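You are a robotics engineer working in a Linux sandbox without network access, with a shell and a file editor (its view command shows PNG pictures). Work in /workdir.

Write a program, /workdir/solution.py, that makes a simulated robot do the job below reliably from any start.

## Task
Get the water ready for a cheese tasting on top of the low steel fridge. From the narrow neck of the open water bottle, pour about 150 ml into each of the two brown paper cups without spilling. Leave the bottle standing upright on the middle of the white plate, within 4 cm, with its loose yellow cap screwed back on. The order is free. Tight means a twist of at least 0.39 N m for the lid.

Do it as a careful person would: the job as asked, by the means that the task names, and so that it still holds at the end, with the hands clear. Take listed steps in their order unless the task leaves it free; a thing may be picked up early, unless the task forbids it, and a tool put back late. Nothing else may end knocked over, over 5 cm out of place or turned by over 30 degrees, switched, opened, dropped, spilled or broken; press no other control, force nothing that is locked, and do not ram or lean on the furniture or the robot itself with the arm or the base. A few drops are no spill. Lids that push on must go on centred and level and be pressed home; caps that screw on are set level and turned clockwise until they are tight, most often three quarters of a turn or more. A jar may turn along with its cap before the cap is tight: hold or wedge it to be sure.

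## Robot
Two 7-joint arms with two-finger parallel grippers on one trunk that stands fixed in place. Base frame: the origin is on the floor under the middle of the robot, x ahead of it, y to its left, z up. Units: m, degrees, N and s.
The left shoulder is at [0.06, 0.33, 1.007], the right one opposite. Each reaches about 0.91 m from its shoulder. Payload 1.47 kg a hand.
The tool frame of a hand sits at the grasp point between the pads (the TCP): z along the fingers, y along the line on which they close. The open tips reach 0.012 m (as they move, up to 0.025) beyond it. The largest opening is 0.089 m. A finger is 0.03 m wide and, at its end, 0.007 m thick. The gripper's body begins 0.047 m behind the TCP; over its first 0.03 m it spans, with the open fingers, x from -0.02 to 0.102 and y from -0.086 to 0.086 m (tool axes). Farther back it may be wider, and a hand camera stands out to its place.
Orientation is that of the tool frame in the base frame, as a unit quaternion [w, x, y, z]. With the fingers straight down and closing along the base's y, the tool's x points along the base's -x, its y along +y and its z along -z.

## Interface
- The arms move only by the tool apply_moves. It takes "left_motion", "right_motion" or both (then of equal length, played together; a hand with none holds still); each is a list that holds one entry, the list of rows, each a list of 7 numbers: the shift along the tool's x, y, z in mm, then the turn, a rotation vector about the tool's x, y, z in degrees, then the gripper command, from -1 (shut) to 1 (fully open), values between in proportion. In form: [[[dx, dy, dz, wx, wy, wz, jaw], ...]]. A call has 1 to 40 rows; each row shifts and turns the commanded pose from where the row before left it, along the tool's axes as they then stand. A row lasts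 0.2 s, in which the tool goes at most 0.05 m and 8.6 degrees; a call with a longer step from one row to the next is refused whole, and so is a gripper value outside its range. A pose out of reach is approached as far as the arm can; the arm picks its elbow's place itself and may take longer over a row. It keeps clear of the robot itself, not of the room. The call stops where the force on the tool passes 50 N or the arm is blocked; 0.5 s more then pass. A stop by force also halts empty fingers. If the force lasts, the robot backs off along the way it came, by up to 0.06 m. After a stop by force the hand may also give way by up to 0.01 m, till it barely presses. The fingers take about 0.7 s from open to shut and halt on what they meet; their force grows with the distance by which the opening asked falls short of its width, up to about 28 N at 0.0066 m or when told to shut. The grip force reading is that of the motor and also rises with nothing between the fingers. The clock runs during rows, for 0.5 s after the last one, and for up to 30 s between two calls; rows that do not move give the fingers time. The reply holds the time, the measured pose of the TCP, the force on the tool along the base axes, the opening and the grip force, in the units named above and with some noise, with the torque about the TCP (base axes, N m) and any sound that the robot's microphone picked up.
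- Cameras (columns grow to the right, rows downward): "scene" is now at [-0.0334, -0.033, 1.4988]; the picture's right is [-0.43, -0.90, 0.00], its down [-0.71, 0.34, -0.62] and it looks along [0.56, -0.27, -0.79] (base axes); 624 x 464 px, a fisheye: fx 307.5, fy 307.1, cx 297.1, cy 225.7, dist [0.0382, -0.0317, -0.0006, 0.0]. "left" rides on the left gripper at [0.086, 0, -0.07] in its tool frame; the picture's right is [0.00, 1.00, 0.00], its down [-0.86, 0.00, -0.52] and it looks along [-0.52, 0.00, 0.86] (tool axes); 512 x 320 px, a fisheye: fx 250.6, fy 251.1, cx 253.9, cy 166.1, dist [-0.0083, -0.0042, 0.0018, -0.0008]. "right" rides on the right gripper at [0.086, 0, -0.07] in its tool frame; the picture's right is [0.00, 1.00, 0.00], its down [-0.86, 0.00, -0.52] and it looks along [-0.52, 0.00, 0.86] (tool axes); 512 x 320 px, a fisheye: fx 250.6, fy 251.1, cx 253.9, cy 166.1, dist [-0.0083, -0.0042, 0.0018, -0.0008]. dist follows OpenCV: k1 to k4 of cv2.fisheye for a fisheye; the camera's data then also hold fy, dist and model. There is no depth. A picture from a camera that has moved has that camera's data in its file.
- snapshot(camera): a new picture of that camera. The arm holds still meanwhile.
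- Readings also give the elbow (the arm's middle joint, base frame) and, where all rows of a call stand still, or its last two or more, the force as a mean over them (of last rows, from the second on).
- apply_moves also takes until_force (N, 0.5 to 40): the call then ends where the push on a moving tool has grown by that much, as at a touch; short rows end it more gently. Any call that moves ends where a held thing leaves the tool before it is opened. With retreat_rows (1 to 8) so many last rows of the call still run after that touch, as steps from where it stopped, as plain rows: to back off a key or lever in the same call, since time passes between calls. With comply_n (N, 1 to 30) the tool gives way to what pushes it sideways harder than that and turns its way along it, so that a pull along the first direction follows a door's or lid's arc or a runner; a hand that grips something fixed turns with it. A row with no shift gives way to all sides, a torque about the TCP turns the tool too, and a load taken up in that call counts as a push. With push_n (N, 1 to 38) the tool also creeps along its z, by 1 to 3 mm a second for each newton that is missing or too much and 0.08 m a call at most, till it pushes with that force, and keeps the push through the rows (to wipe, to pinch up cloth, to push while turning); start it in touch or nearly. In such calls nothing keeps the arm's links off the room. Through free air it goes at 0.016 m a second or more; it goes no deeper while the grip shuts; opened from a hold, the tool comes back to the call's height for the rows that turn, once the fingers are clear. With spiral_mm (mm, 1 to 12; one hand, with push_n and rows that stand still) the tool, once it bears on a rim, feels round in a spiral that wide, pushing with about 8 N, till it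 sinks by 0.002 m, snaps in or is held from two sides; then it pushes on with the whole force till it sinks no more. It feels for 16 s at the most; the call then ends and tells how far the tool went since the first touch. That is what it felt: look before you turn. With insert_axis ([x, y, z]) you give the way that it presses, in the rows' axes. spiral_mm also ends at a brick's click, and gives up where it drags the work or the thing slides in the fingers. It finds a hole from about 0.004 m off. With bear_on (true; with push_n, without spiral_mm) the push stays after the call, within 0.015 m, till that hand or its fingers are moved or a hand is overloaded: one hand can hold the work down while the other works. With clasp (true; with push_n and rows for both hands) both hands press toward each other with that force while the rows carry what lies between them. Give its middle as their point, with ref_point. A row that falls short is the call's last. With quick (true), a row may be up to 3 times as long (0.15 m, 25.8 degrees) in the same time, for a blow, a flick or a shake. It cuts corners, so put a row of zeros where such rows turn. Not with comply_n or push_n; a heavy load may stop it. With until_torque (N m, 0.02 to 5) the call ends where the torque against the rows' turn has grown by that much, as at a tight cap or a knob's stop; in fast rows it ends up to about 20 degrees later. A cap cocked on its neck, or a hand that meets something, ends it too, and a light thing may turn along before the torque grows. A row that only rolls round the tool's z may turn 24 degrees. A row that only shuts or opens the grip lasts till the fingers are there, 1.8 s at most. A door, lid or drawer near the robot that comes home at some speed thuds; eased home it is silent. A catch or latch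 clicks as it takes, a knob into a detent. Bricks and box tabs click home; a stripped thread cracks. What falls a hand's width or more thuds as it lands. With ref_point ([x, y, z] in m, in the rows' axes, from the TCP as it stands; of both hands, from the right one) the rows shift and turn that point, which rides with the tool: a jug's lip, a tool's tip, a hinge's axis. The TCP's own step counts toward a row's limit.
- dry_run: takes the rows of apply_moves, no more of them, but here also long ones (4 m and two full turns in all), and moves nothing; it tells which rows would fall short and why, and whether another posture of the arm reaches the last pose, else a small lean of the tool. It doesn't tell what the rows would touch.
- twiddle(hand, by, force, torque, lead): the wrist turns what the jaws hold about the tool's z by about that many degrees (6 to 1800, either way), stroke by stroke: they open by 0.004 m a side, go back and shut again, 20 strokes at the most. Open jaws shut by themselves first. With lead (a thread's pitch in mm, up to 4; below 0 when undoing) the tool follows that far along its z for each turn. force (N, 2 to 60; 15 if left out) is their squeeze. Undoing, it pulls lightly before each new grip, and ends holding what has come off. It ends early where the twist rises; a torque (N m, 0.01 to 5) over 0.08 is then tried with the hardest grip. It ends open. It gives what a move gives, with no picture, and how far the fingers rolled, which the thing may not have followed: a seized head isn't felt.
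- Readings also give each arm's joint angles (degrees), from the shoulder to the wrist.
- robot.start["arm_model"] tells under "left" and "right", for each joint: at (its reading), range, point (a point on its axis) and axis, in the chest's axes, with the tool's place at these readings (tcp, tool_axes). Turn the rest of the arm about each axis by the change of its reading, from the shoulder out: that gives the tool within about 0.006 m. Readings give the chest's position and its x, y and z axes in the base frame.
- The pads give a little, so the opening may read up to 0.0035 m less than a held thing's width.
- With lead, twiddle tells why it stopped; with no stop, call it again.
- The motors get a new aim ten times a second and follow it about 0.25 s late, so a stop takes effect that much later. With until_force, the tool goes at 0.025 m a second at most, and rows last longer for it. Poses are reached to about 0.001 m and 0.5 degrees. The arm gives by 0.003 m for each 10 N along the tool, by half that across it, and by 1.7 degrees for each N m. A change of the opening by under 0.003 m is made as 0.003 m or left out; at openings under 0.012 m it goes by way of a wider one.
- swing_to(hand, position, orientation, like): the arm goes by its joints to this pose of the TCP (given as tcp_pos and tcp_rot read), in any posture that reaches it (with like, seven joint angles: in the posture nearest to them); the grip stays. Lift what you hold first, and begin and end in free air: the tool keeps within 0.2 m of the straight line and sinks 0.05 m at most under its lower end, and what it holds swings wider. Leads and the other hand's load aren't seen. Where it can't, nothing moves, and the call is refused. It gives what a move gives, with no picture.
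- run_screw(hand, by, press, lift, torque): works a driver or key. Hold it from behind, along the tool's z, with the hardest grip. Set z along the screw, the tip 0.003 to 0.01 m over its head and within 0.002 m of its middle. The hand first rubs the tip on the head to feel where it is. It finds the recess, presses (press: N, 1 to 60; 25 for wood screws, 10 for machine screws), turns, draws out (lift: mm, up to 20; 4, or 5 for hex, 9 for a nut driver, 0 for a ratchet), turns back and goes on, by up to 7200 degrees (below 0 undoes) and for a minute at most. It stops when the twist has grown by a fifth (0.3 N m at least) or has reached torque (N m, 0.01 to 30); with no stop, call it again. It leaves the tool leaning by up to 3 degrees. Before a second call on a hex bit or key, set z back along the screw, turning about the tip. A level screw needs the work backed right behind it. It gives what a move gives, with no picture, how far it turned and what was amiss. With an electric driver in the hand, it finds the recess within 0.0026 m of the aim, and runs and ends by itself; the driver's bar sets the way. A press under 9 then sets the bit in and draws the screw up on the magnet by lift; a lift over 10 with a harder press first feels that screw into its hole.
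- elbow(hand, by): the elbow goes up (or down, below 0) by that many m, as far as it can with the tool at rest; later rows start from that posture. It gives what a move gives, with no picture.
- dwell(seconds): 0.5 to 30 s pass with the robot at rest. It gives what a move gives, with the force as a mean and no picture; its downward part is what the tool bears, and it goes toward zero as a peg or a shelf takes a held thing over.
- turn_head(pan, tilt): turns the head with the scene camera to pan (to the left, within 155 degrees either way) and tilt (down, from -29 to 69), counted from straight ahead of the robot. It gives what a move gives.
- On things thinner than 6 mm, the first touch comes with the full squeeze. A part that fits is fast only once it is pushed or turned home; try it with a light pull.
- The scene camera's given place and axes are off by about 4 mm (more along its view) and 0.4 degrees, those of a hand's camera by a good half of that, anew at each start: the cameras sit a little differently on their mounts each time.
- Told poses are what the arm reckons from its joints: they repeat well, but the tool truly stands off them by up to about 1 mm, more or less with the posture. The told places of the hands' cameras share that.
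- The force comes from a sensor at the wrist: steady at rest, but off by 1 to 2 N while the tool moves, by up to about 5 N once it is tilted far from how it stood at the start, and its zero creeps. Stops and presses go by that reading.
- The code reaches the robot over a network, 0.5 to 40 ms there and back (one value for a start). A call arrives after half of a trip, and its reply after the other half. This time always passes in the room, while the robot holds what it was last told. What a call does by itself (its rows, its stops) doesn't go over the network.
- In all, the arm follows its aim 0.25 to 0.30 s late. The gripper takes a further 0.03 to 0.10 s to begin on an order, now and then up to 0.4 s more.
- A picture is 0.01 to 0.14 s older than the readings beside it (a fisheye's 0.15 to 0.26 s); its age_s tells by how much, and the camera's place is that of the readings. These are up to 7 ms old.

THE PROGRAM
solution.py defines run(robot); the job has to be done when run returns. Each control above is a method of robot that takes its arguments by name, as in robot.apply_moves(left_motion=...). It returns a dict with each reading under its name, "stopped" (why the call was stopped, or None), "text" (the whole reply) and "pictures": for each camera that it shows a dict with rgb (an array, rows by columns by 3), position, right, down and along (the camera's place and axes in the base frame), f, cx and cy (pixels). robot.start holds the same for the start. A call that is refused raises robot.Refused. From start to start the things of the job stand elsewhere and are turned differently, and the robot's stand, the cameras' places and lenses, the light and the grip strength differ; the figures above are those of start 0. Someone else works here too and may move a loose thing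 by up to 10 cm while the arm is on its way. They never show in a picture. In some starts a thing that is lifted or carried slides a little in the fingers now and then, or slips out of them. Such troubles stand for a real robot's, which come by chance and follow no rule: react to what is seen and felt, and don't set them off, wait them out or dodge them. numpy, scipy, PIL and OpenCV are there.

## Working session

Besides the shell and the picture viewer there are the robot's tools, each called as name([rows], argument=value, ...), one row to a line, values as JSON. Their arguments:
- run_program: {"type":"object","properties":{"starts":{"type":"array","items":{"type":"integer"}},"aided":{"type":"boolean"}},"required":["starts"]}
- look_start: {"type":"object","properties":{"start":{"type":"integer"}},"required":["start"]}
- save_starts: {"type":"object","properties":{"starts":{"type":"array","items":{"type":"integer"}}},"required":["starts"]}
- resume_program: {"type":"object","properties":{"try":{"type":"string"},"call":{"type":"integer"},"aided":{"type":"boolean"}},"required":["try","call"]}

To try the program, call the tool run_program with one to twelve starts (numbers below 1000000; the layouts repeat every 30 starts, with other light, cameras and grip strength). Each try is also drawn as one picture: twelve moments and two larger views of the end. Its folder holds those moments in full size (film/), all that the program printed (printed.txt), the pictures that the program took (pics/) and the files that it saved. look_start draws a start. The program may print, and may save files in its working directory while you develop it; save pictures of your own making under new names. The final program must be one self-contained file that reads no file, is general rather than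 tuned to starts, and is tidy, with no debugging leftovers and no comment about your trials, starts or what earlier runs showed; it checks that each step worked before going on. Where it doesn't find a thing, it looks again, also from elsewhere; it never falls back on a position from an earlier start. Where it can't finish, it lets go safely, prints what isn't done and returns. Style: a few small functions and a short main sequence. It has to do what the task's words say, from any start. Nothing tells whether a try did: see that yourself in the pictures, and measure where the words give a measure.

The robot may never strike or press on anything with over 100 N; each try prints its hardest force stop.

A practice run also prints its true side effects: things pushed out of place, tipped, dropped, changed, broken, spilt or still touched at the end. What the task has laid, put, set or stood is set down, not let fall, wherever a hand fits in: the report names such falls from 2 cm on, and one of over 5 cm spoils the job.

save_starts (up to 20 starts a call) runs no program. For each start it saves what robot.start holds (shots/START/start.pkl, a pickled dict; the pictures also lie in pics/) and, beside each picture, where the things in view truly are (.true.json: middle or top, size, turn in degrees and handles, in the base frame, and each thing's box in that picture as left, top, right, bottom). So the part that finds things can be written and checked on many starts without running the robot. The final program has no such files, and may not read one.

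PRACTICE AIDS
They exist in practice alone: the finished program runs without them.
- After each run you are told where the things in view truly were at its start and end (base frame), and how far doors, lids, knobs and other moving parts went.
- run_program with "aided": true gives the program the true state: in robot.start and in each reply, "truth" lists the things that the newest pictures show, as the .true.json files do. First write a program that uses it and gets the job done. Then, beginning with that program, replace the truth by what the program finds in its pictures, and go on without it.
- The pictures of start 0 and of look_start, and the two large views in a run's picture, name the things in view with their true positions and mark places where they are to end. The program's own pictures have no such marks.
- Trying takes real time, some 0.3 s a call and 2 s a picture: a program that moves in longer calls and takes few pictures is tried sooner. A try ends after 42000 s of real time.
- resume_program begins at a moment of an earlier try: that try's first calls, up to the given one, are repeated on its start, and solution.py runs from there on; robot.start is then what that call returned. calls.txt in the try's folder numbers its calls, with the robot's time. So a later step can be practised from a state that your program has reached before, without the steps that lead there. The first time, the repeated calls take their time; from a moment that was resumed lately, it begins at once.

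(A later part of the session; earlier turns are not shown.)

run_program(starts=[7,11,2,22,20,23], aided=true)

```text
start 7: the program ran to its end; ended at 342 s after 203 calls; force stops 0; side effects: none; picture: runs/014_start7/film.png
truly, at the start (base frame, m): water bottle middle [0.767, -0.015, 0.976], turned -90.0 degrees; paper cup middle [0.536, -0.03, 0.926], turned -110.0 degrees; paper cup middle [0.612, -0.256, 0.926], turned -112.0 degrees; tasting plate middle [0.535, 0.416, 0.88], turned 5.0 degrees
truly, at the end (base frame, m): water bottle middle [0.432, 0.124, 0.976], turned -91.0 degrees; paper cup middle [0.536, -0.03, 0.926], turned -110.0 degrees; paper cup middle [0.612, -0.256, 0.926], turned -112.0 degrees; tasting plate middle [0.535, 0.416, 0.88], turned 5.0 degrees; lid middle [0.432, 0.124, 1.08], turned -14.0 degrees
truly, parts that move: dial turns from 0 (shut) to 355 (open) degrees: 0 at the start, 0 to 0 on the way, 0 at the end; sandwich press lid turns from 0 (shut) to 100 (open) degrees: -0 at the start, -0 to -0 on the way, -0 at the end; sandwich press switch turns from -7 (shut) to 7 (open) degrees: -7 at the start, -7 to -7 on the way, -7 at the end
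Starting afresh: there is no free way for the left arm.
Starting afresh: there is no free way for the left arm.
Starting afresh: there is no free way for the left arm.
Starting afresh: there is no free way for the left arm.
Starting afresh: there is no free way for the left arm.
Starting afresh: there is no free way for the left arm.
Starting afresh: there is no free way for the left arm.
Not done: bottle on the plate

start 11: the program ran to its end; ended at 186 s after 109 calls; force stops 0; side effects: water bottle tipped; spilled 200 ml or g; something was spilt; picture: runs/014_start11/film.png
truly, at the start (base frame, m): water bottle middle [0.59, 0.052, 0.976], turned -177.0 degrees; paper cup middle [0.574, -0.058, 0.926], turned 74.0 degrees; paper cup middle [0.507, -0.295, 0.926], turned 28.0 degrees; tasting plate middle [0.505, 0.322, 0.88], turned 81.0 degrees
truly, at the end (base frame, m): water bottle middle [0.533, 0.028, 0.901], turned 166.0 degrees; paper cup middle [0.596, -0.034, 0.926], turned 52.0 degrees; paper cup middle [0.507, -0.295, 0.926], turned 28.0 degrees; tasting plate middle [0.505, 0.322, 0.88], turned 81.0 degrees
truly, parts that move: dial turns from 0 (shut) to 355 (open) degrees: 0 at the start, 0 to 0 on the way, 0 at the end; sandwich press lid turns from 0 (shut) to 100 (open) degrees: -0 at the start, -0 to -0 on the way, -0 at the end; sandwich press switch turns from -7 (shut) to 7 (open) degrees: -7 at the start, -7 to -7 on the way, -7 at the end
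Starting afresh: the bottle does not sit right in the hand.
Starting afresh: the bottle does not sit right in the hand.
Starting afresh: the bottle does not sit right in the hand.
Starting afresh: the bottle does not sit right in the hand.
Starting afresh: the bottle does not sit right in the hand.
Starting afresh: the bottle does not sit right in the hand.
Starting afresh: the bottle does not sit right in the hand.
Starting afresh: the right arm did not get to its place.
Not done: water in the first cup, water in the second cup, cap screwed on, bottle on the plate

start 2: the program ran to its end; ended at 306 s after 167 calls; force stops 0; side effects: none; picture: runs/014_start2/film.png
truly, at the start (base frame, m): water bottle middle [0.522, 0.099, 0.976], turned -75.0 degrees; paper cup middle [0.843, 0.045, 0.926], turned -9.0 degrees; paper cup middle [0.543, -0.026, 0.926], turned -88.0 degrees; tasting plate middle [0.572, 0.407, 0.88], turned -143.0 degrees
truly, at the end (base frame, m): water bottle middle [0.581, 0.409, 0.983], turned -49.0 degrees; paper cup middle [0.843, 0.045, 0.926], turned -9.0 degrees; paper cup middle [0.543, -0.026, 0.926], turned -88.0 degrees; tasting plate middle [0.572, 0.407, 0.88], turned -143.0 degrees; lid middle [0.581, 0.409, 1.086], turned 65.0 degrees
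truly, parts that move: sandwich press switch turns from -7 (shut) to 7 (open) degrees: -7 at the start, -7 to -7 on the way, -7 at the end; dial turns from 0 (shut) to 355 (open) degrees: 0 at the start, 0 to 0 on the way, 0 at the end; sandwich press lid turns from 0 (shut) to 100 (open) degrees: -0 at the start, -0 to -0 on the way, -0 at the end; right stock fridge door turns from 0 (shut) to 105 (open) degrees: 0 at the start, 0 to 0 on the way, 0 at the end
Starting afresh: there is no free way for the right arm.
Done.

start 22: the program ran to its end; ended at 269 s after 121 calls; force stops 0; side effects: none; picture: runs/014_start22/film.png
truly, at the start (base frame, m): water bottle middle [0.474, 0.054, 0.976], turned 29.0 degrees; paper cup middle [0.755, -0.132, 0.926], turned -103.0 degrees; paper cup middle [0.48, -0.064, 0.926], turned 164.0 degrees; tasting plate middle [0.461, 0.3, 0.88], turned -90.0 degrees; sandwich press switch middle [0.61, 0.25, 0.898], turned to -7.0 degrees (shut -7.0, open 7.0)
truly, at the end (base frame, m): water bottle middle [0.466, 0.305, 0.983], turned 34.0 degrees; paper cup middle [0.755, -0.132, 0.926], turned -103.0 degrees; paper cup middle [0.48, -0.064, 0.926], turned 164.0 degrees; tasting plate middle [0.461, 0.3, 0.88], turned -90.0 degrees; lid middle [0.466, 0.305, 1.086], turned -41.0 degrees
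truly, parts that move: sandwich press switch turns from -7 (shut) to 7 (open) degrees: -7 at the start, -7 to -7 on the way, -7 at the end; dial turns from 0 (shut) to 355 (open) degrees: 0 at the start, 0 to 0 on the way, 0 at the end; sandwich press lid turns from 0 (shut) to 100 (open) degrees: -0 at the start, -0 to -0 on the way, -0 at the end
Done.

start 20: the program ran to its end; ended at 506 s after 374 calls; force stops 0; side effects: none; picture: runs/014_start20/film.png
truly, at the start (base frame, m): water bottle middle [0.472, -0.06, 0.976], turned -97.0 degrees; paper cup middle [0.602, 0.026, 0.926], turned 163.0 degrees; paper cup middle [0.534, -0.206, 0.926], turned 49.0 degrees; tasting plate middle [0.58, 0.201, 0.88], turned 2.0 degrees
truly, at the end (base frame, m): water bottle middle [0.584, 0.206, 0.983], turned -71.0 degrees; paper cup middle [0.602, 0.026, 0.926], turned 163.0 degrees; paper cup middle [0.534, -0.206, 0.926], turned 49.0 degrees; tasting plate middle [0.58, 0.201, 0.88], turned 2.0 degrees; lid middle [0.584, 0.206, 1.086], turned 107.0 degrees
truly, parts that move: dial turns from 0 (shut) to 355 (open) degrees: 0 at the start, 0 to 0 on the way, 0 at the end; sandwich press switch turns from -7 (shut) to 7 (open) degrees: -7 at the start, -7 to -7 on the way, -7 at the end; sandwich press lid turns from 0 (shut) to 100 (open) degrees: -0 at the start, -0 to -0 on the way, -0 at the end
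Starting afresh: the cap is not tight.
Starting afresh: the cap can't be found.
Starting afresh: the cap can't be found.
Starting afresh: the cap can't be found.
Starting afresh: the cap can't be found.
Starting afresh: the cap can't be found.
Starting afresh: the cap can't be found.
Starting afresh: the cap can't be found.
Not done: cap screwed on

start 23: the program ran to its end; ended at 260 s after 124 calls; force stops 0; side effects: none; picture: runs/014_start23/film.png
truly, at the start (base frame, m): water bottle middle [0.503, 0.077, 0.976], turned -81.0 degrees; paper cup middle [0.728, 0.161, 0.926], turned -123.0 degrees; paper cup middle [0.472, -0.176, 0.926], turned 171.0 degrees; tasting plate middle [0.545, 0.389, 0.88], turned 27.0 degrees
truly, at the end (base frame, m): water bottle middle [0.541, 0.404, 0.983], turned -26.0 degrees; paper cup middle [0.728, 0.161, 0.926], turned -123.0 degrees; paper cup middle [0.472, -0.176, 0.926], turned 171.0 degrees; tasting plate middle [0.545, 0.389, 0.88], turned 27.0 degrees; lid middle [0.541, 0.404, 1.086], turned -90.0 degrees
truly, parts that move: dial turns from 0 (shut) to 355 (open) degrees: 0 at the start, 0 to 0 on the way, 0 at the end; sandwich press switch turns from -7 (shut) to 7 (open) degrees: -7 at the start, -7 to -7 on the way, -7 at the end; sandwich press lid turns from 0 (shut) to 100 (open) degrees: -0 at the start, -0 to -0 on the way, -0 at the end
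Done.
```

```bash
cd /workdir; for s in 11 20; do echo == $s; cut -c1-250 runs/014_start$s/log.txt | head -95; tail -1 runs/014_start$s/log.txt; done
```

```text
== 11
[17 25s] find_things {'first cup': ([0.582, -0.054], 1.76), 'second cup': ([0.512, -0.296], 1.54), 'plate': ([0.508, 0.324], 1.54), 'cap': ([0.715, 0.075], 2.2), 'bottle': ([0.595, 0.055], 1.46)}
[17 25s] survey front 0.426 clutter 512
[18 25s] choose right 24 az 66 gap 17 spare 53 from [-10. -49.  -6. 106.  20.  84. -30.]
[21 33s] locate bottle [0.592 0.055] 0.98 guess [0.595 0.055] [([0.59, 0.052, 0.976], 0, -177.0)]
[23 35s] locate bottle [0.5935 0.055 ] 0.92 guess [0.595 0.055] [([0.59, 0.052, 0.976], 0, -177.0)]
[26 40s] close_on right [0.5895, 0.048, 0.9961] F [-1.0, -0.6, 3.6] w 0.056 24.1 q [  32.   14.   -3.  114.  103.   34. -121.]
[27 40s] ring_in_hand [ 3.2 -0.4 -1.9] 0.65 [([0.59, 0.053, 0.977], 0, -177.0)]
[27 40s] watch_grip swing 0 pitch 24
[30 48s] take_bottle 589 right [0.5304, -0.3385, 1.361] F [-0.2, -0.5, -3.5] w 0.0555 22.7 q [  1. -31.  -7. 113.  34.  41. -42.]
[31 48s] choose right (np.float64(27.866511042085218), -35) az -1 gap 117 spare 40 from [  1. -31.  -7. 113.  34.  41. -42.]
[33 54s] locate first cup [ 0.582  -0.0555] 0.81 guess [ 0.582 -0.054] [([0.576, -0.056, 0.926], 0, 75.0), ([0.507, -0.295, 0.926], 0, 28.0)]
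[33 54s] ring_in_hand [-2.8 -0.2 -1.3] 0.59 [([0.471, 0.012, 1.085], 35, 132.0)]
[33 54s] watch_grip swing 2.0 pitch 26.0
[37 70s] pour 105 left 484
[39 72s] locate first cup [ 0.582  -0.0575] 0.8 guess [ 0.582 -0.056] [([0.576, -0.056, 0.926], 0, 75.0), ([0.507, -0.295, 0.926], 0, 28.0)]
[39 72s] water_in_cup 63 expected 105
[39 72s] ring_in_hand [ 0.2  2.3 15.8] 0.16 [([0.471, 0.013, 1.082], 29, 129.0)]
[39 72s] watch_grip RAISED Trouble('the bottle does not sit right in the hand')
[39 72s] fill_cup RAISED Trouble('the bottle does not sit right in the hand')
[47 82s] find_things {'first cup': ([0.582, -0.056], 1.77), 'second cup': ([0.512, -0.296], 1.99), 'plate': ([0.508, 0.324], 1.63), 'cap': ([0.71, 0.07], 2.67)}
[47 82s] survey front 0.426 clutter 512
[48 82s] choose right (np.float64(27.69474190272729), -35) az -6 gap 117 spare 40 from [  3. -31.  -9. 111.  30.  43. -38.]
[50 89s] locate first cup [ 0.582 -0.056] 0.82 guess [ 0.582 -0.056] [([0.576, -0.056, 0.926], 0, 75.0), ([0.507, -0.295, 0.926], 0, 28.0)]
[50 89s] water_in_cup 75 expected 105
[50 89s] ring_in_hand [14.3 -4.2  6.5] 0.15 [([0.471, 0.013, 1.079], 29, 130.0)]
[50 89s] watch_grip RAISED Trouble('the bottle does not sit right in the hand')
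[50 89s] fill_cup RAISED Trouble('the bottle does not sit right in the hand')
[58 100s] find_things {'first cup': ([0.582, -0.056], 1.85), 'second cup': ([0.512, -0.296], 2.1), 'plate': ([0.508, 0.324], 1.56), 'cap': ([0.715, 0.07], 2.9)}
[58 100s] survey front 0.426 clutter 512
[59 100s] choose right (np.float64(27.69474190272729), -35) az -6 gap 117 spare 40 from [  5. -31. -10. 112.  29.  42. -37.]
[61 107s] locate first cup [ 0.582 -0.056] 0.81 guess [ 0.582 -0.056] [([0.576, -0.056, 0.926], 0, 75.0), ([0.507, -0.295, 0.926], 0, 28.0)]
[61 107s] water_in_cup 54 expected 105
[61 107s] ring_in_hand [13.7 -3.  10.7] 0.16 [([0.465, 0.012, 1.072], 29, 131.0)]
[61 107s] watch_grip RAISED Trouble('the bottle does not sit right in the hand')
[61 107s] fill_cup RAISED Trouble('the bottle does not sit right in the hand')
[69 117s] find_things {'first cup': ([0.582, -0.056], 1.85), 'second cup': ([0.512, -0.296], 2.14), 'plate': ([0.508, 0.324], 1.55), 'cap': ([0.715, 0.07], 2.9)}
[69 117s] survey front 0.426 clutter 512
[70 117s] choose right (np.float64(27.69474190272729), -35) az -6 gap 117 spare 40 from [  8. -31. -12. 112.  26.  41. -36.]
[72 124s] locate first cup [ 0.5835 -0.0575] 0.78 guess [ 0.582 -0.056] [([0.576, -0.056, 0.926], 0, 75.0), ([0.507, -0.295, 0.926], 0, 28.0)]
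[72 124s] water_in_cup 47 expected 105
[72 124s] ring_in_hand [-0.7  2.5 16.4] 0.16 [([0.464, 0.014, 1.068], 29, 131.0)]
[72 124s] watch_grip RAISED Trouble('the bottle does not sit right in the hand')
[72 124s] fill_cup RAISED Trouble('the bottle does not sit right in the hand')
[80 135s] find_things {'first cup': ([0.582, -0.056], 1.9), 'second cup': ([0.512, -0.298], 2.1), 'plate': ([0.508, 0.324], 1.56), 'cap': ([0.715, 0.07], 2.9)}
[80 135s] survey front 0.426 clutter 512
[81 135s] choose right (np.float64(27.69474190272729), -35) az -6 gap 119 spare 40 from [ 10. -31. -14. 112.  24.  41. -35.]
[83 142s] locate first cup [ 0.582 -0.056] 0.81 guess [ 0.582 -0.056] [([0.576, -0.056, 0.926], 0, 75.0), ([0.507, -0.295, 0.926], 0, 28.0)]
[83 142s] water_in_cup 68 expected 105
[83 142s] ring_in_hand [13.4 -3.3 10.4] 0.16 [([0.462, 0.02, 1.064], 28, 132.0)]
[83 142s] watch_grip RAISED Trouble('the bottle does not sit right in the hand')
[83 142s] fill_cup RAISED Trouble('the bottle does not sit right in the hand')
[91 152s] find_things {'first cup': ([0.582, -0.056], 1.83), 'second cup': ([0.512, -0.296], 2.07), 'plate': ([0.508, 0.324], 1.58), 'cap': ([0.715, 0.07], 2.89)}
[91 152s] survey front 0.426 clutter 512
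[92 152s] choose right (np.float64(27.69474190272729), -35) az -6 gap 117 spare 39 from [ 14. -32. -16. 112.  21.  40. -33.]
[94 159s] locate first cup [ 0.582 -0.056] 0.83 guess [ 0.582 -0.056] [([0.576, -0.056, 0.926], 0, 75.0), ([0.507, -0.295, 0.926], 0, 28.0)]
[94 159s] water_in_cup 54 expected 105
[94 159s] ring_in_hand [-12.7   5.8 -23.5] 0.17 [([0.455, 0.015, 1.059], 25, 138.0)]
[94 159s] watch_grip RAISED Trouble('the bottle does not sit right in the hand')
[94 159s] fill_cup RAISED Trouble('the bottle does not sit right in the hand')
[102 171s] find_things {'first cup': ([0.582, -0.056], 1.89), 'second cup': ([0.512, -0.296], 2.12), 'plate': ([0.508, 0.324], 1.57), 'cap': ([0.715, 0.07], 2.92)}
[102 171s] survey front 0.426 clutter 512
[103 171s] choose right (np.float64(27.69474190272729), -35) az -6 gap 117 spare 39 from [ 17. -33. -18. 113.  18.  39. -31.]
[105 179s] locate first cup [ 0.582  -0.0545] 0.82 guess [ 0.582 -0.056] [([0.576, -0.056, 0.926], 0, 75.0), ([0.507, -0.295, 0.926], 0, 28.0)]
[105 179s] water_in_cup 49 expected 105
[105 179s] ring_in_hand [-13.3   5.3 -29.5] 0.21 [([0.453, 0.014, 1.057], 24, 143.0)]
[105 179s] watch_grip RAISED Trouble('the bottle does not sit right in the hand')
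[105 179s] fill_cup RAISED Trouble('the bottle does not sit right in the hand')
[106 182s] apply_moves ['heard: thud', 'stopped in row 14 (right hand): the held thing left the tool; the commanded pose is now the measured one']
[106 182s] GO FAILED withdraw [0.245 1.274] [ 0.53 -0.34  1.36] right [0.499, -0.1358, 1.2284] F [-0.2, 0.0, -0.6] w 0.0488 0.1 q [ 14. -36.  10. 139.  11.  12.  -5.]
[107 183s] let_go right [0.4991, -0.1362, 1.2282] F [-0.1, -0.1, -0.3] w 0.0887 0.0 q [ 14. -36.  10. 139.  11.  12.  -5.] [([0.71, 0.07, 0.876], 0, -90.0)] [([0.533, 0.027, 0.901], 90, 166.0)]
[109 186s] swing_to []
[109 186s] swing right [0.3292, -0.3406, 1.3598] F [-0.1, 0.1, 0.4] w 0.0887 0.2 q [ -9. -50.  -6. 107.  19.  84. -30.]
[109 186s] end real 523
[109 186s] end real 523
== 20
[17 25s] find_things {'first cup': ([0.602, 0.026], 1.74), 'second cup': ([0.534, -0.206], 1.44), 'plate': ([0.58, 0.204], 1.7), 'cap': ([0.71, 0.07], 2.17), 'bottle': ([0.47, -0.065], 1.86)}
[17 25s] survey front 0.418 clutter 634
[18 25s] choose right 10 az 21 gap 50 spare 15 from [  9. -51. -10. 106.   6.  81. -19.]
[21 33s] locate bottle [ 0.47  -0.062] 0.87 guess [ 0.47  -0.065] [([0.472, -0.06, 0.976], 0, -97.0)]
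[23 35s] locate bottle [ 0.47  -0.065] 0.9 guess [ 0.47  -0.065] [([0.472, -0.06, 0.976], 0, -97.0)]
[26 40s] close_on right [0.4703, -0.0638, 0.9894] F [-2.9, 0.1, 3.3] w 0.0551 17.1 q [ 13.  15.  35. 157.  28. -75. -13.]
[27 40s] ring_in_hand [ 6.8 -2.1 -4. ] 0.75 [([0.474, -0.062, 0.977], 0, -97.0)]
[27 40s] watch_grip swing 0 pitch 10
[30 47s] take_bottle 349 right [0.5306, -0.34, 1.3603] F [-1.0, -1.1, -3.7] w 0.0551 17.3 q [ 36. -43. -29. 127.   9.  14. -28.]
[31 47s] choose right (np.float64(43.29312240436472), -35) az 6 gap 83 spare 35 from [ 36. -43. -29. 127.   9.  14. -28.]
[33 54s] locate first cup [0.6005 0.026 ] 0.84 guess [0.602 0.026] [([0.602, 0.026, 0.926], 0, 163.0), ([0.534, -0.206, 0.926], 0, 49.0)]
[33 54s] ring_in_hand [0.2 0.1 0.2] 0.79 [([0.482, 0.057, 1.093], 46, -78.0)]
[33 54s] watch_grip swing -0.1 pitch 9.9
[37 71s] pour 105 left 244
[39 73s] locate first cup [0.5985 0.026 ] 0.84 guess [0.6   0.026] [([0.602, 0.026, 0.926], 0, 163.0), ([0.534, -0.206, 0.926], 0, 49.0)]
[39 73s] water_in_cup 142 expected 105
[39 73s] ring_in_hand [-0.4 -0.4 -0.1] 0.79 [([0.483, 0.056, 1.091], 46, -78.0)]
[39 73s] watch_grip swing 0.3 pitch 10.1
[40 79s] fill_cup weight -1.8
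[41 79s] choose right (np.float64(4.657273180905046), -35) az -37 gap 34 spare 23 from [ 35. -42. -28. 127.  11.  14. -30.]
[43 85s] locate second cup [ 0.5325 -0.2045] 0.77 guess [ 0.534 -0.206] [([0.602, 0.026, 0.926], 0, 163.0), ([0.534, -0.206, 0.926], 0, 49.0)]
[43 85s] ring_in_hand [ 0.8 -0.2  0.8] 0.83 [([0.46, -0.107, 1.092], 46, -117.0)]
[43 85s] watch_grip swing -0.6 pitch 9.6
[47 102s] pour 105 left 139
[49 104s] locate second cup [ 0.5312 -0.204 ] 0.77 guess [ 0.5327 -0.204 ] [([0.602, 0.026, 0.926], 0, 163.0), ([0.534, -0.206, 0.926], 0, 49.0)]
[49 104s] water_in_cup 93 expected 105
[49 104s] ring_in_hand [-0.4  0.3 -0.4] 0.83 [([0.46, -0.108, 1.091], 46, -117.0)]
[49 104s] watch_grip swing 0.3 pitch 9.9
[52 115s] pour 49 left 89
[54 118s] locate second cup [ 0.5332 -0.2043] 0.79 guess [ 0.5317 -0.2043] [([0.602, 0.026, 0.926], 0, 163.0), ([0.534, -0.206, 0.926], 0, 49.0)]
[54 118s] water_in_cup 150 expected 142
[54 118s] ring_in_hand [-0.1 -0.2  0.2] 0.83 [([0.46, -0.107, 1.091], 46, -117.0)]
[54 118s] watch_grip swing 0.1 pitch 9.9
[55 123s] fill_cup weight -0.8
[56 123s] choose left (array([0.71, 0.07]), 52) az -72 gap 30 spare 56 from [  2. -50.  -9. 107.  12.  82. -24.]
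[59 128s] locate cap [0.7085 0.0685] 0.72 guess [0.71 0.07] [([0.71, 0.07, 0.876], 0, -90.0)]
[61 129s] locate cap [0.7085 0.067 ] 0.91 guess [0.71 0.07] [([0.71, 0.07, 0.876], 0, -90.0)]
[62 133s] feel False left [0.7035, 0.0783, 0.9013] F [0.9, -0.1, 0.5] w 0.0502 0.1 q [ 17.  35.  -5.  88.  50.  47. -91.]
[63 135s] close_on left [0.7035, 0.0783, 0.9012] F [0.8, -0.2, 0.4] w 0.0315 24.9 q [ 17.  35.  -5.  88.  50.  47. -91.]
[64 140s] take_cap [([0.537, 0.333, 1.336], 0, -38.0)]
[65 140s] choose right (array([0.58 , 0.204]), 0.009) az 46 gap 20 spare 37 from [ 37. -43. -30. 127.   8.  14. -28.]
[67 145s] ring_in_hand [-0.7  0.6 -0.4] 0.81 [([0.583, 0.208, 1.136], 0, -72.0)]
[67 145s] watch_grip swing 0.5 pitch 10.4
[70 145s] locate plate [0.586 0.201] 0.56 guess [0.58  0.204] [([0.58, 0.201, 0.88], 0, 2.0)]
[72 152s] apply_moves ["stopped in row 19 (right hand): the force on the tool changed by as much as was asked; the commanded pose now lies on the row's line, as far along as the tool got"]
[72 152s] feel True right [0.5805, 0.2037, 0.9957] F [-0.6, -0.6, 1.1] w 0.0551 17.7 q [ 72.  47. -40. 104. -11. -46.  35.]
[73 153s] let_go right [0.5805, 0.2037, 0.9959] F [-1.1, -0.6, 0.4] w 0.0889 0.1 q [ 72.  46. -40. 104. -12. -46.  36.] [([0.537, 0.333, 1.336], 0, -38.0)] [([0.583, 0.206, 0.983], 0, -72.0)]
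[75 158s] swing_to []
[75 158s] swing right [0.3298, -0.3403, 1.3603] F [-0.1, 0.1, -0.1] w 0.0889 0.1 q [  9. -51. -10. 107.   7.  81. -19.]
[75 158s] stand_bottle [([0.583, 0.206, 0.983], 0, -72.0)]
[76 158s] choose right 0 az 37 gap 18 spare 30 from [  9. -51. -10. 107.   7.  81. -19.]
[79 163s] locate bottle [0.58  0.201] 1.0 guess [0.58  0.204] [([0.583, 0.206, 0.983], 0, -72.0)]
[81 165s] locate bottle [0.5785 0.1995] 0.97 guess [0.58  0.204] [([0.583, 0.206, 0.983], 0, -72.0)]
[83 168s] close_on right [0.5719, 0.1952, 1.0028] F [-1.2, -0.6, 0.5] w 0.0543 16.9 q [ 21.  56.  46. 100.  12. -65. -43.]
[84 168s] ring_in_hand [ 20.6  -2.9 -11.2] 0.77 [([0.585, 0.205, 0.983], 1, -72.0)]
[84 168s] watch_grip swing 0 pitch 0
[84 168s] steady_bottle
[85 168s] choose left None az 36 gap 24 spare 65 from [ 12. -14. -16.  80.  11.  78. -23.]
[87 171s] locate neck [0.5908 0.2035] 0.49 guess [0.5773 0.199 ] [([0.585, 0.205, 0.983], 1, -72.0)]
[87 171s] locate cap [0.5438 0.1697] 0.72 guess [0.5408 0.1727] [([0.538, 0.171, 1.143], 0, 18.0)]
[89 175s] apply_moves ["stopped in row 7 (left hand): the force on the tool changed by as much as was asked; the commanded pose now lies on the row's line, as far along as the tool got"]
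[89 175s] feel True left [0.578, 0.199, 1.1152] F [-0.1, -2.5, -1.9] w 0.0315 24.4 q [ -3.  -5.  28. 108. -35.  61.  74.]
[90 175s] cap_height 7.8 [([0.586, 0.205, 1.091], 1, 18.0)]
[91 175s] cap_height 8.0 [([0.586, 0.205, 1.091], 1, 18.0)]
[92 176s] let_go left [0.5771, 0.1989, 1.1166] F [-0.5, -2.2, -0.3] w 0.0505 0.0 q [ -3.  -6.  28. 108. -35.  61.  74.] [([0.586, 0.205, 1.09], 1, 18.0)] [([0.585, 0.205, 0.983], 1, -71.0)]
[92 176s] seat_cap
[95 206s] twiddle ['fingers rolled: 254.0', 'strokes: 4', 'stopped: the twist at the wrist rose to the torque asked for']
[96 206s] cap_height inf [([0.585, 0.206, 1.087], 0, 107.0)]
[96 206s] screw_cap RAISED Trouble('the cap is not tight')
[98 210s] swing_to []
[98 210s] swing left [0.3293, 0.3404, 1.36] F [-0.1, -2.0, -0.1] w 0.0505 0.1 q [  2. -50.  -9. 107.  12.  82. -23.]
[99 211s] let_go right [0.5716, 0.1957, 1.0024] F [-0.7, -1.0, 0.4] w 0.0889 0.0 q [ 21.  56.  46. 100.  12. -65. -43.] [([0.584, 0.206, 1.086], 0, 107.0)] [([0.584, 0.206, 0.983], 0, -71.0)]
[101 217s] swing_to []
[101 217s] swing right [0.3299, -0.3399, 1.3602] F [-0.2, 0.0, -0.1] w 0.0889 0.0 q [  9. -51. -10. 107.   7.  81. -19.]
[114 228s] find_things {'first cup': ([0.602, 0.026], 1.72), 'second cup': ([0.536, -0.206], 1.65), 'plate': ([0.58, 0.204], 1.51), 'cap': ([0.93, -0.045], 0.3), 'bottle': ([0.585, 0.205], 2.23)}
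[127 242s] find_things {'first cup': ([0.604, 0.026], 1.42), 'second cup': ([0.536, -0.206], 1.26), 'plate': ([0.58, 0.204], 1.49), 'cap': ([0.93, -0.045], 0.33), 'bottle': ([0.585, 0.205], 1.8)}
[140 255s] find_things {'first cup': ([0.602, 0.026], 1.81), 'second cup': ([0.534, -0.206], 1.88), 'plate': ([0.58, 0.204], 1.39), 'cap': ([0.93, 0.065], 0.26), 'bottle': ([0.585, 0.205], 1.95)}
[140 255s] survey RAISED Trouble("the cap can't be found")
[153 268s] find_things {'first cup': ([0.602, 0.026], 1.72), 'second cup': ([0.534, -0.206], 1.65), 'plate': ([0.58, 0.204], 1.51), 'cap': ([0.93, -0.045], 0.31), 'bottle': ([0.585, 0.205], 2.08)}
[166 282s] find_things {'first cup': ([0.602, 0.026], 1.4), 'second cup': ([0.534, -0.206], 1.28), 'plate': ([0.58, 0.204], 1.45), 'cap': ([0.93, -0.045], 0.33), 'bottle': ([0.585, 0.205], 1.8)}
[179 296s] find_things {'first cup': ([0.602, 0.026], 1.82), 'second cup': ([0.534, -0.206], 1.88), 'plate': ([0.58, 0.204], 1.42), 'cap': ([0.935, -0.045], 0.24), 'bottle': ([0.585, 0.205], 2.01)}
[179 296s] survey RAISED Trouble("the cap can't be found")
[192 309s] find_things {'first cup': ([0.602, 0.026], 1.7), 'second cup': ([0.534, -0.206], 1.63), 'plate': ([0.58, 0.204], 1.52), 'cap': ([0.93, -0.045], 0.31), 'bottle': ([0.585, 0.205], 2.2)}
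[205 323s] find_things {'first cup': ([0.602, 0.026], 1.38), 'second cup': ([0.534, -0.206], 1.22), 'plate': ([0.58, 0.204], 1.47), 'cap': ([0.93, -0.045], 0.34), 'bottle': ([0.585, 0.205], 1.87)}
[218 337s] find_things {'first cup': ([0.602, 0.026], 1.82), 'second cup': ([0.534, -0.206], 1.89), 'plate': ([0.58, 0.204], 1.42), 'cap': ([0.935, -0.045], 0.26), 'bottle': ([0.585, 0.205], 2.01)}
[218 337s] survey RAISED Trouble("the cap can't be found")
[231 351s] find_things {'first cup': ([0.604, 0.026], 1.73), 'second cup': ([0.536, -0.206], 1.65), 'plate': ([0.58, 0.204], 1.52), 'cap': ([0.935, -0.045], 0.31), 'bottle': ([0.585, 0.205], 2.23)}
[244 366s] find_things {'first cup': ([0.604, 0.026], 1.41), 'second cup': ([0.534, -0.206], 1.25), 'plate': ([0.58, 0.204], 1.49), 'cap': ([0.93, 0.065], 0.32), 'bottle': ([0.585, 0.205], 1.8)}
[257 379s] find_things {'first cup': ([0.602, 0.026], 1.81), 'second cup': ([0.534, -0.206], 1.89), 'plate': ([0.58, 0.204], 1.43), 'cap': ([0.935, -0.045], 0.26), 'bottle': ([0.585, 0.205], 2.02)}
[257 379s] survey RAISED Trouble("the cap can't be found")
[270 393s] find_things {'first cup': ([0.602, 0.026], 1.69), 'second cup': ([0.534, -0.206], 1.65), 'plate': ([0.58, 0.204], 1.54), 'cap': ([0.93, -0.045], 0.33), 'bottle': ([0.585, 0.205], 2.18)}
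[283 407s] find_things {'first cup': ([0.604, 0.026], 1.42), 'second cup': ([0.534, -0.206], 1.26), 'plate': ([0.58, 0.204], 1.5), 'cap': ([0.93, -0.045], 0.34), 'bottle': ([0.585, 0.205], 1.88)}
[296 421s] find_things {'first cup': ([0.602, 0.026], 1.8), 'second cup': ([0.534, -0.206], 1.91), 'plate': ([0.58, 0.204], 1.41), 'cap': ([0.935, -0.045], 0.25), 'bottle': ([0.585, 0.205], 2.0)}
[296 421s] survey RAISED Trouble("the cap can't be found")
[309 434s] find_things {'first cup': ([0.602, 0.026], 1.71), 'second cup': ([0.534, -0.206], 1.66), 'plate': ([0.58, 0.204], 1.48), 'cap': ([0.93, -0.045], 0.31), 'bottle': ([0.585, 0.205], 2.18)}
[374 506s] end real 3529
```

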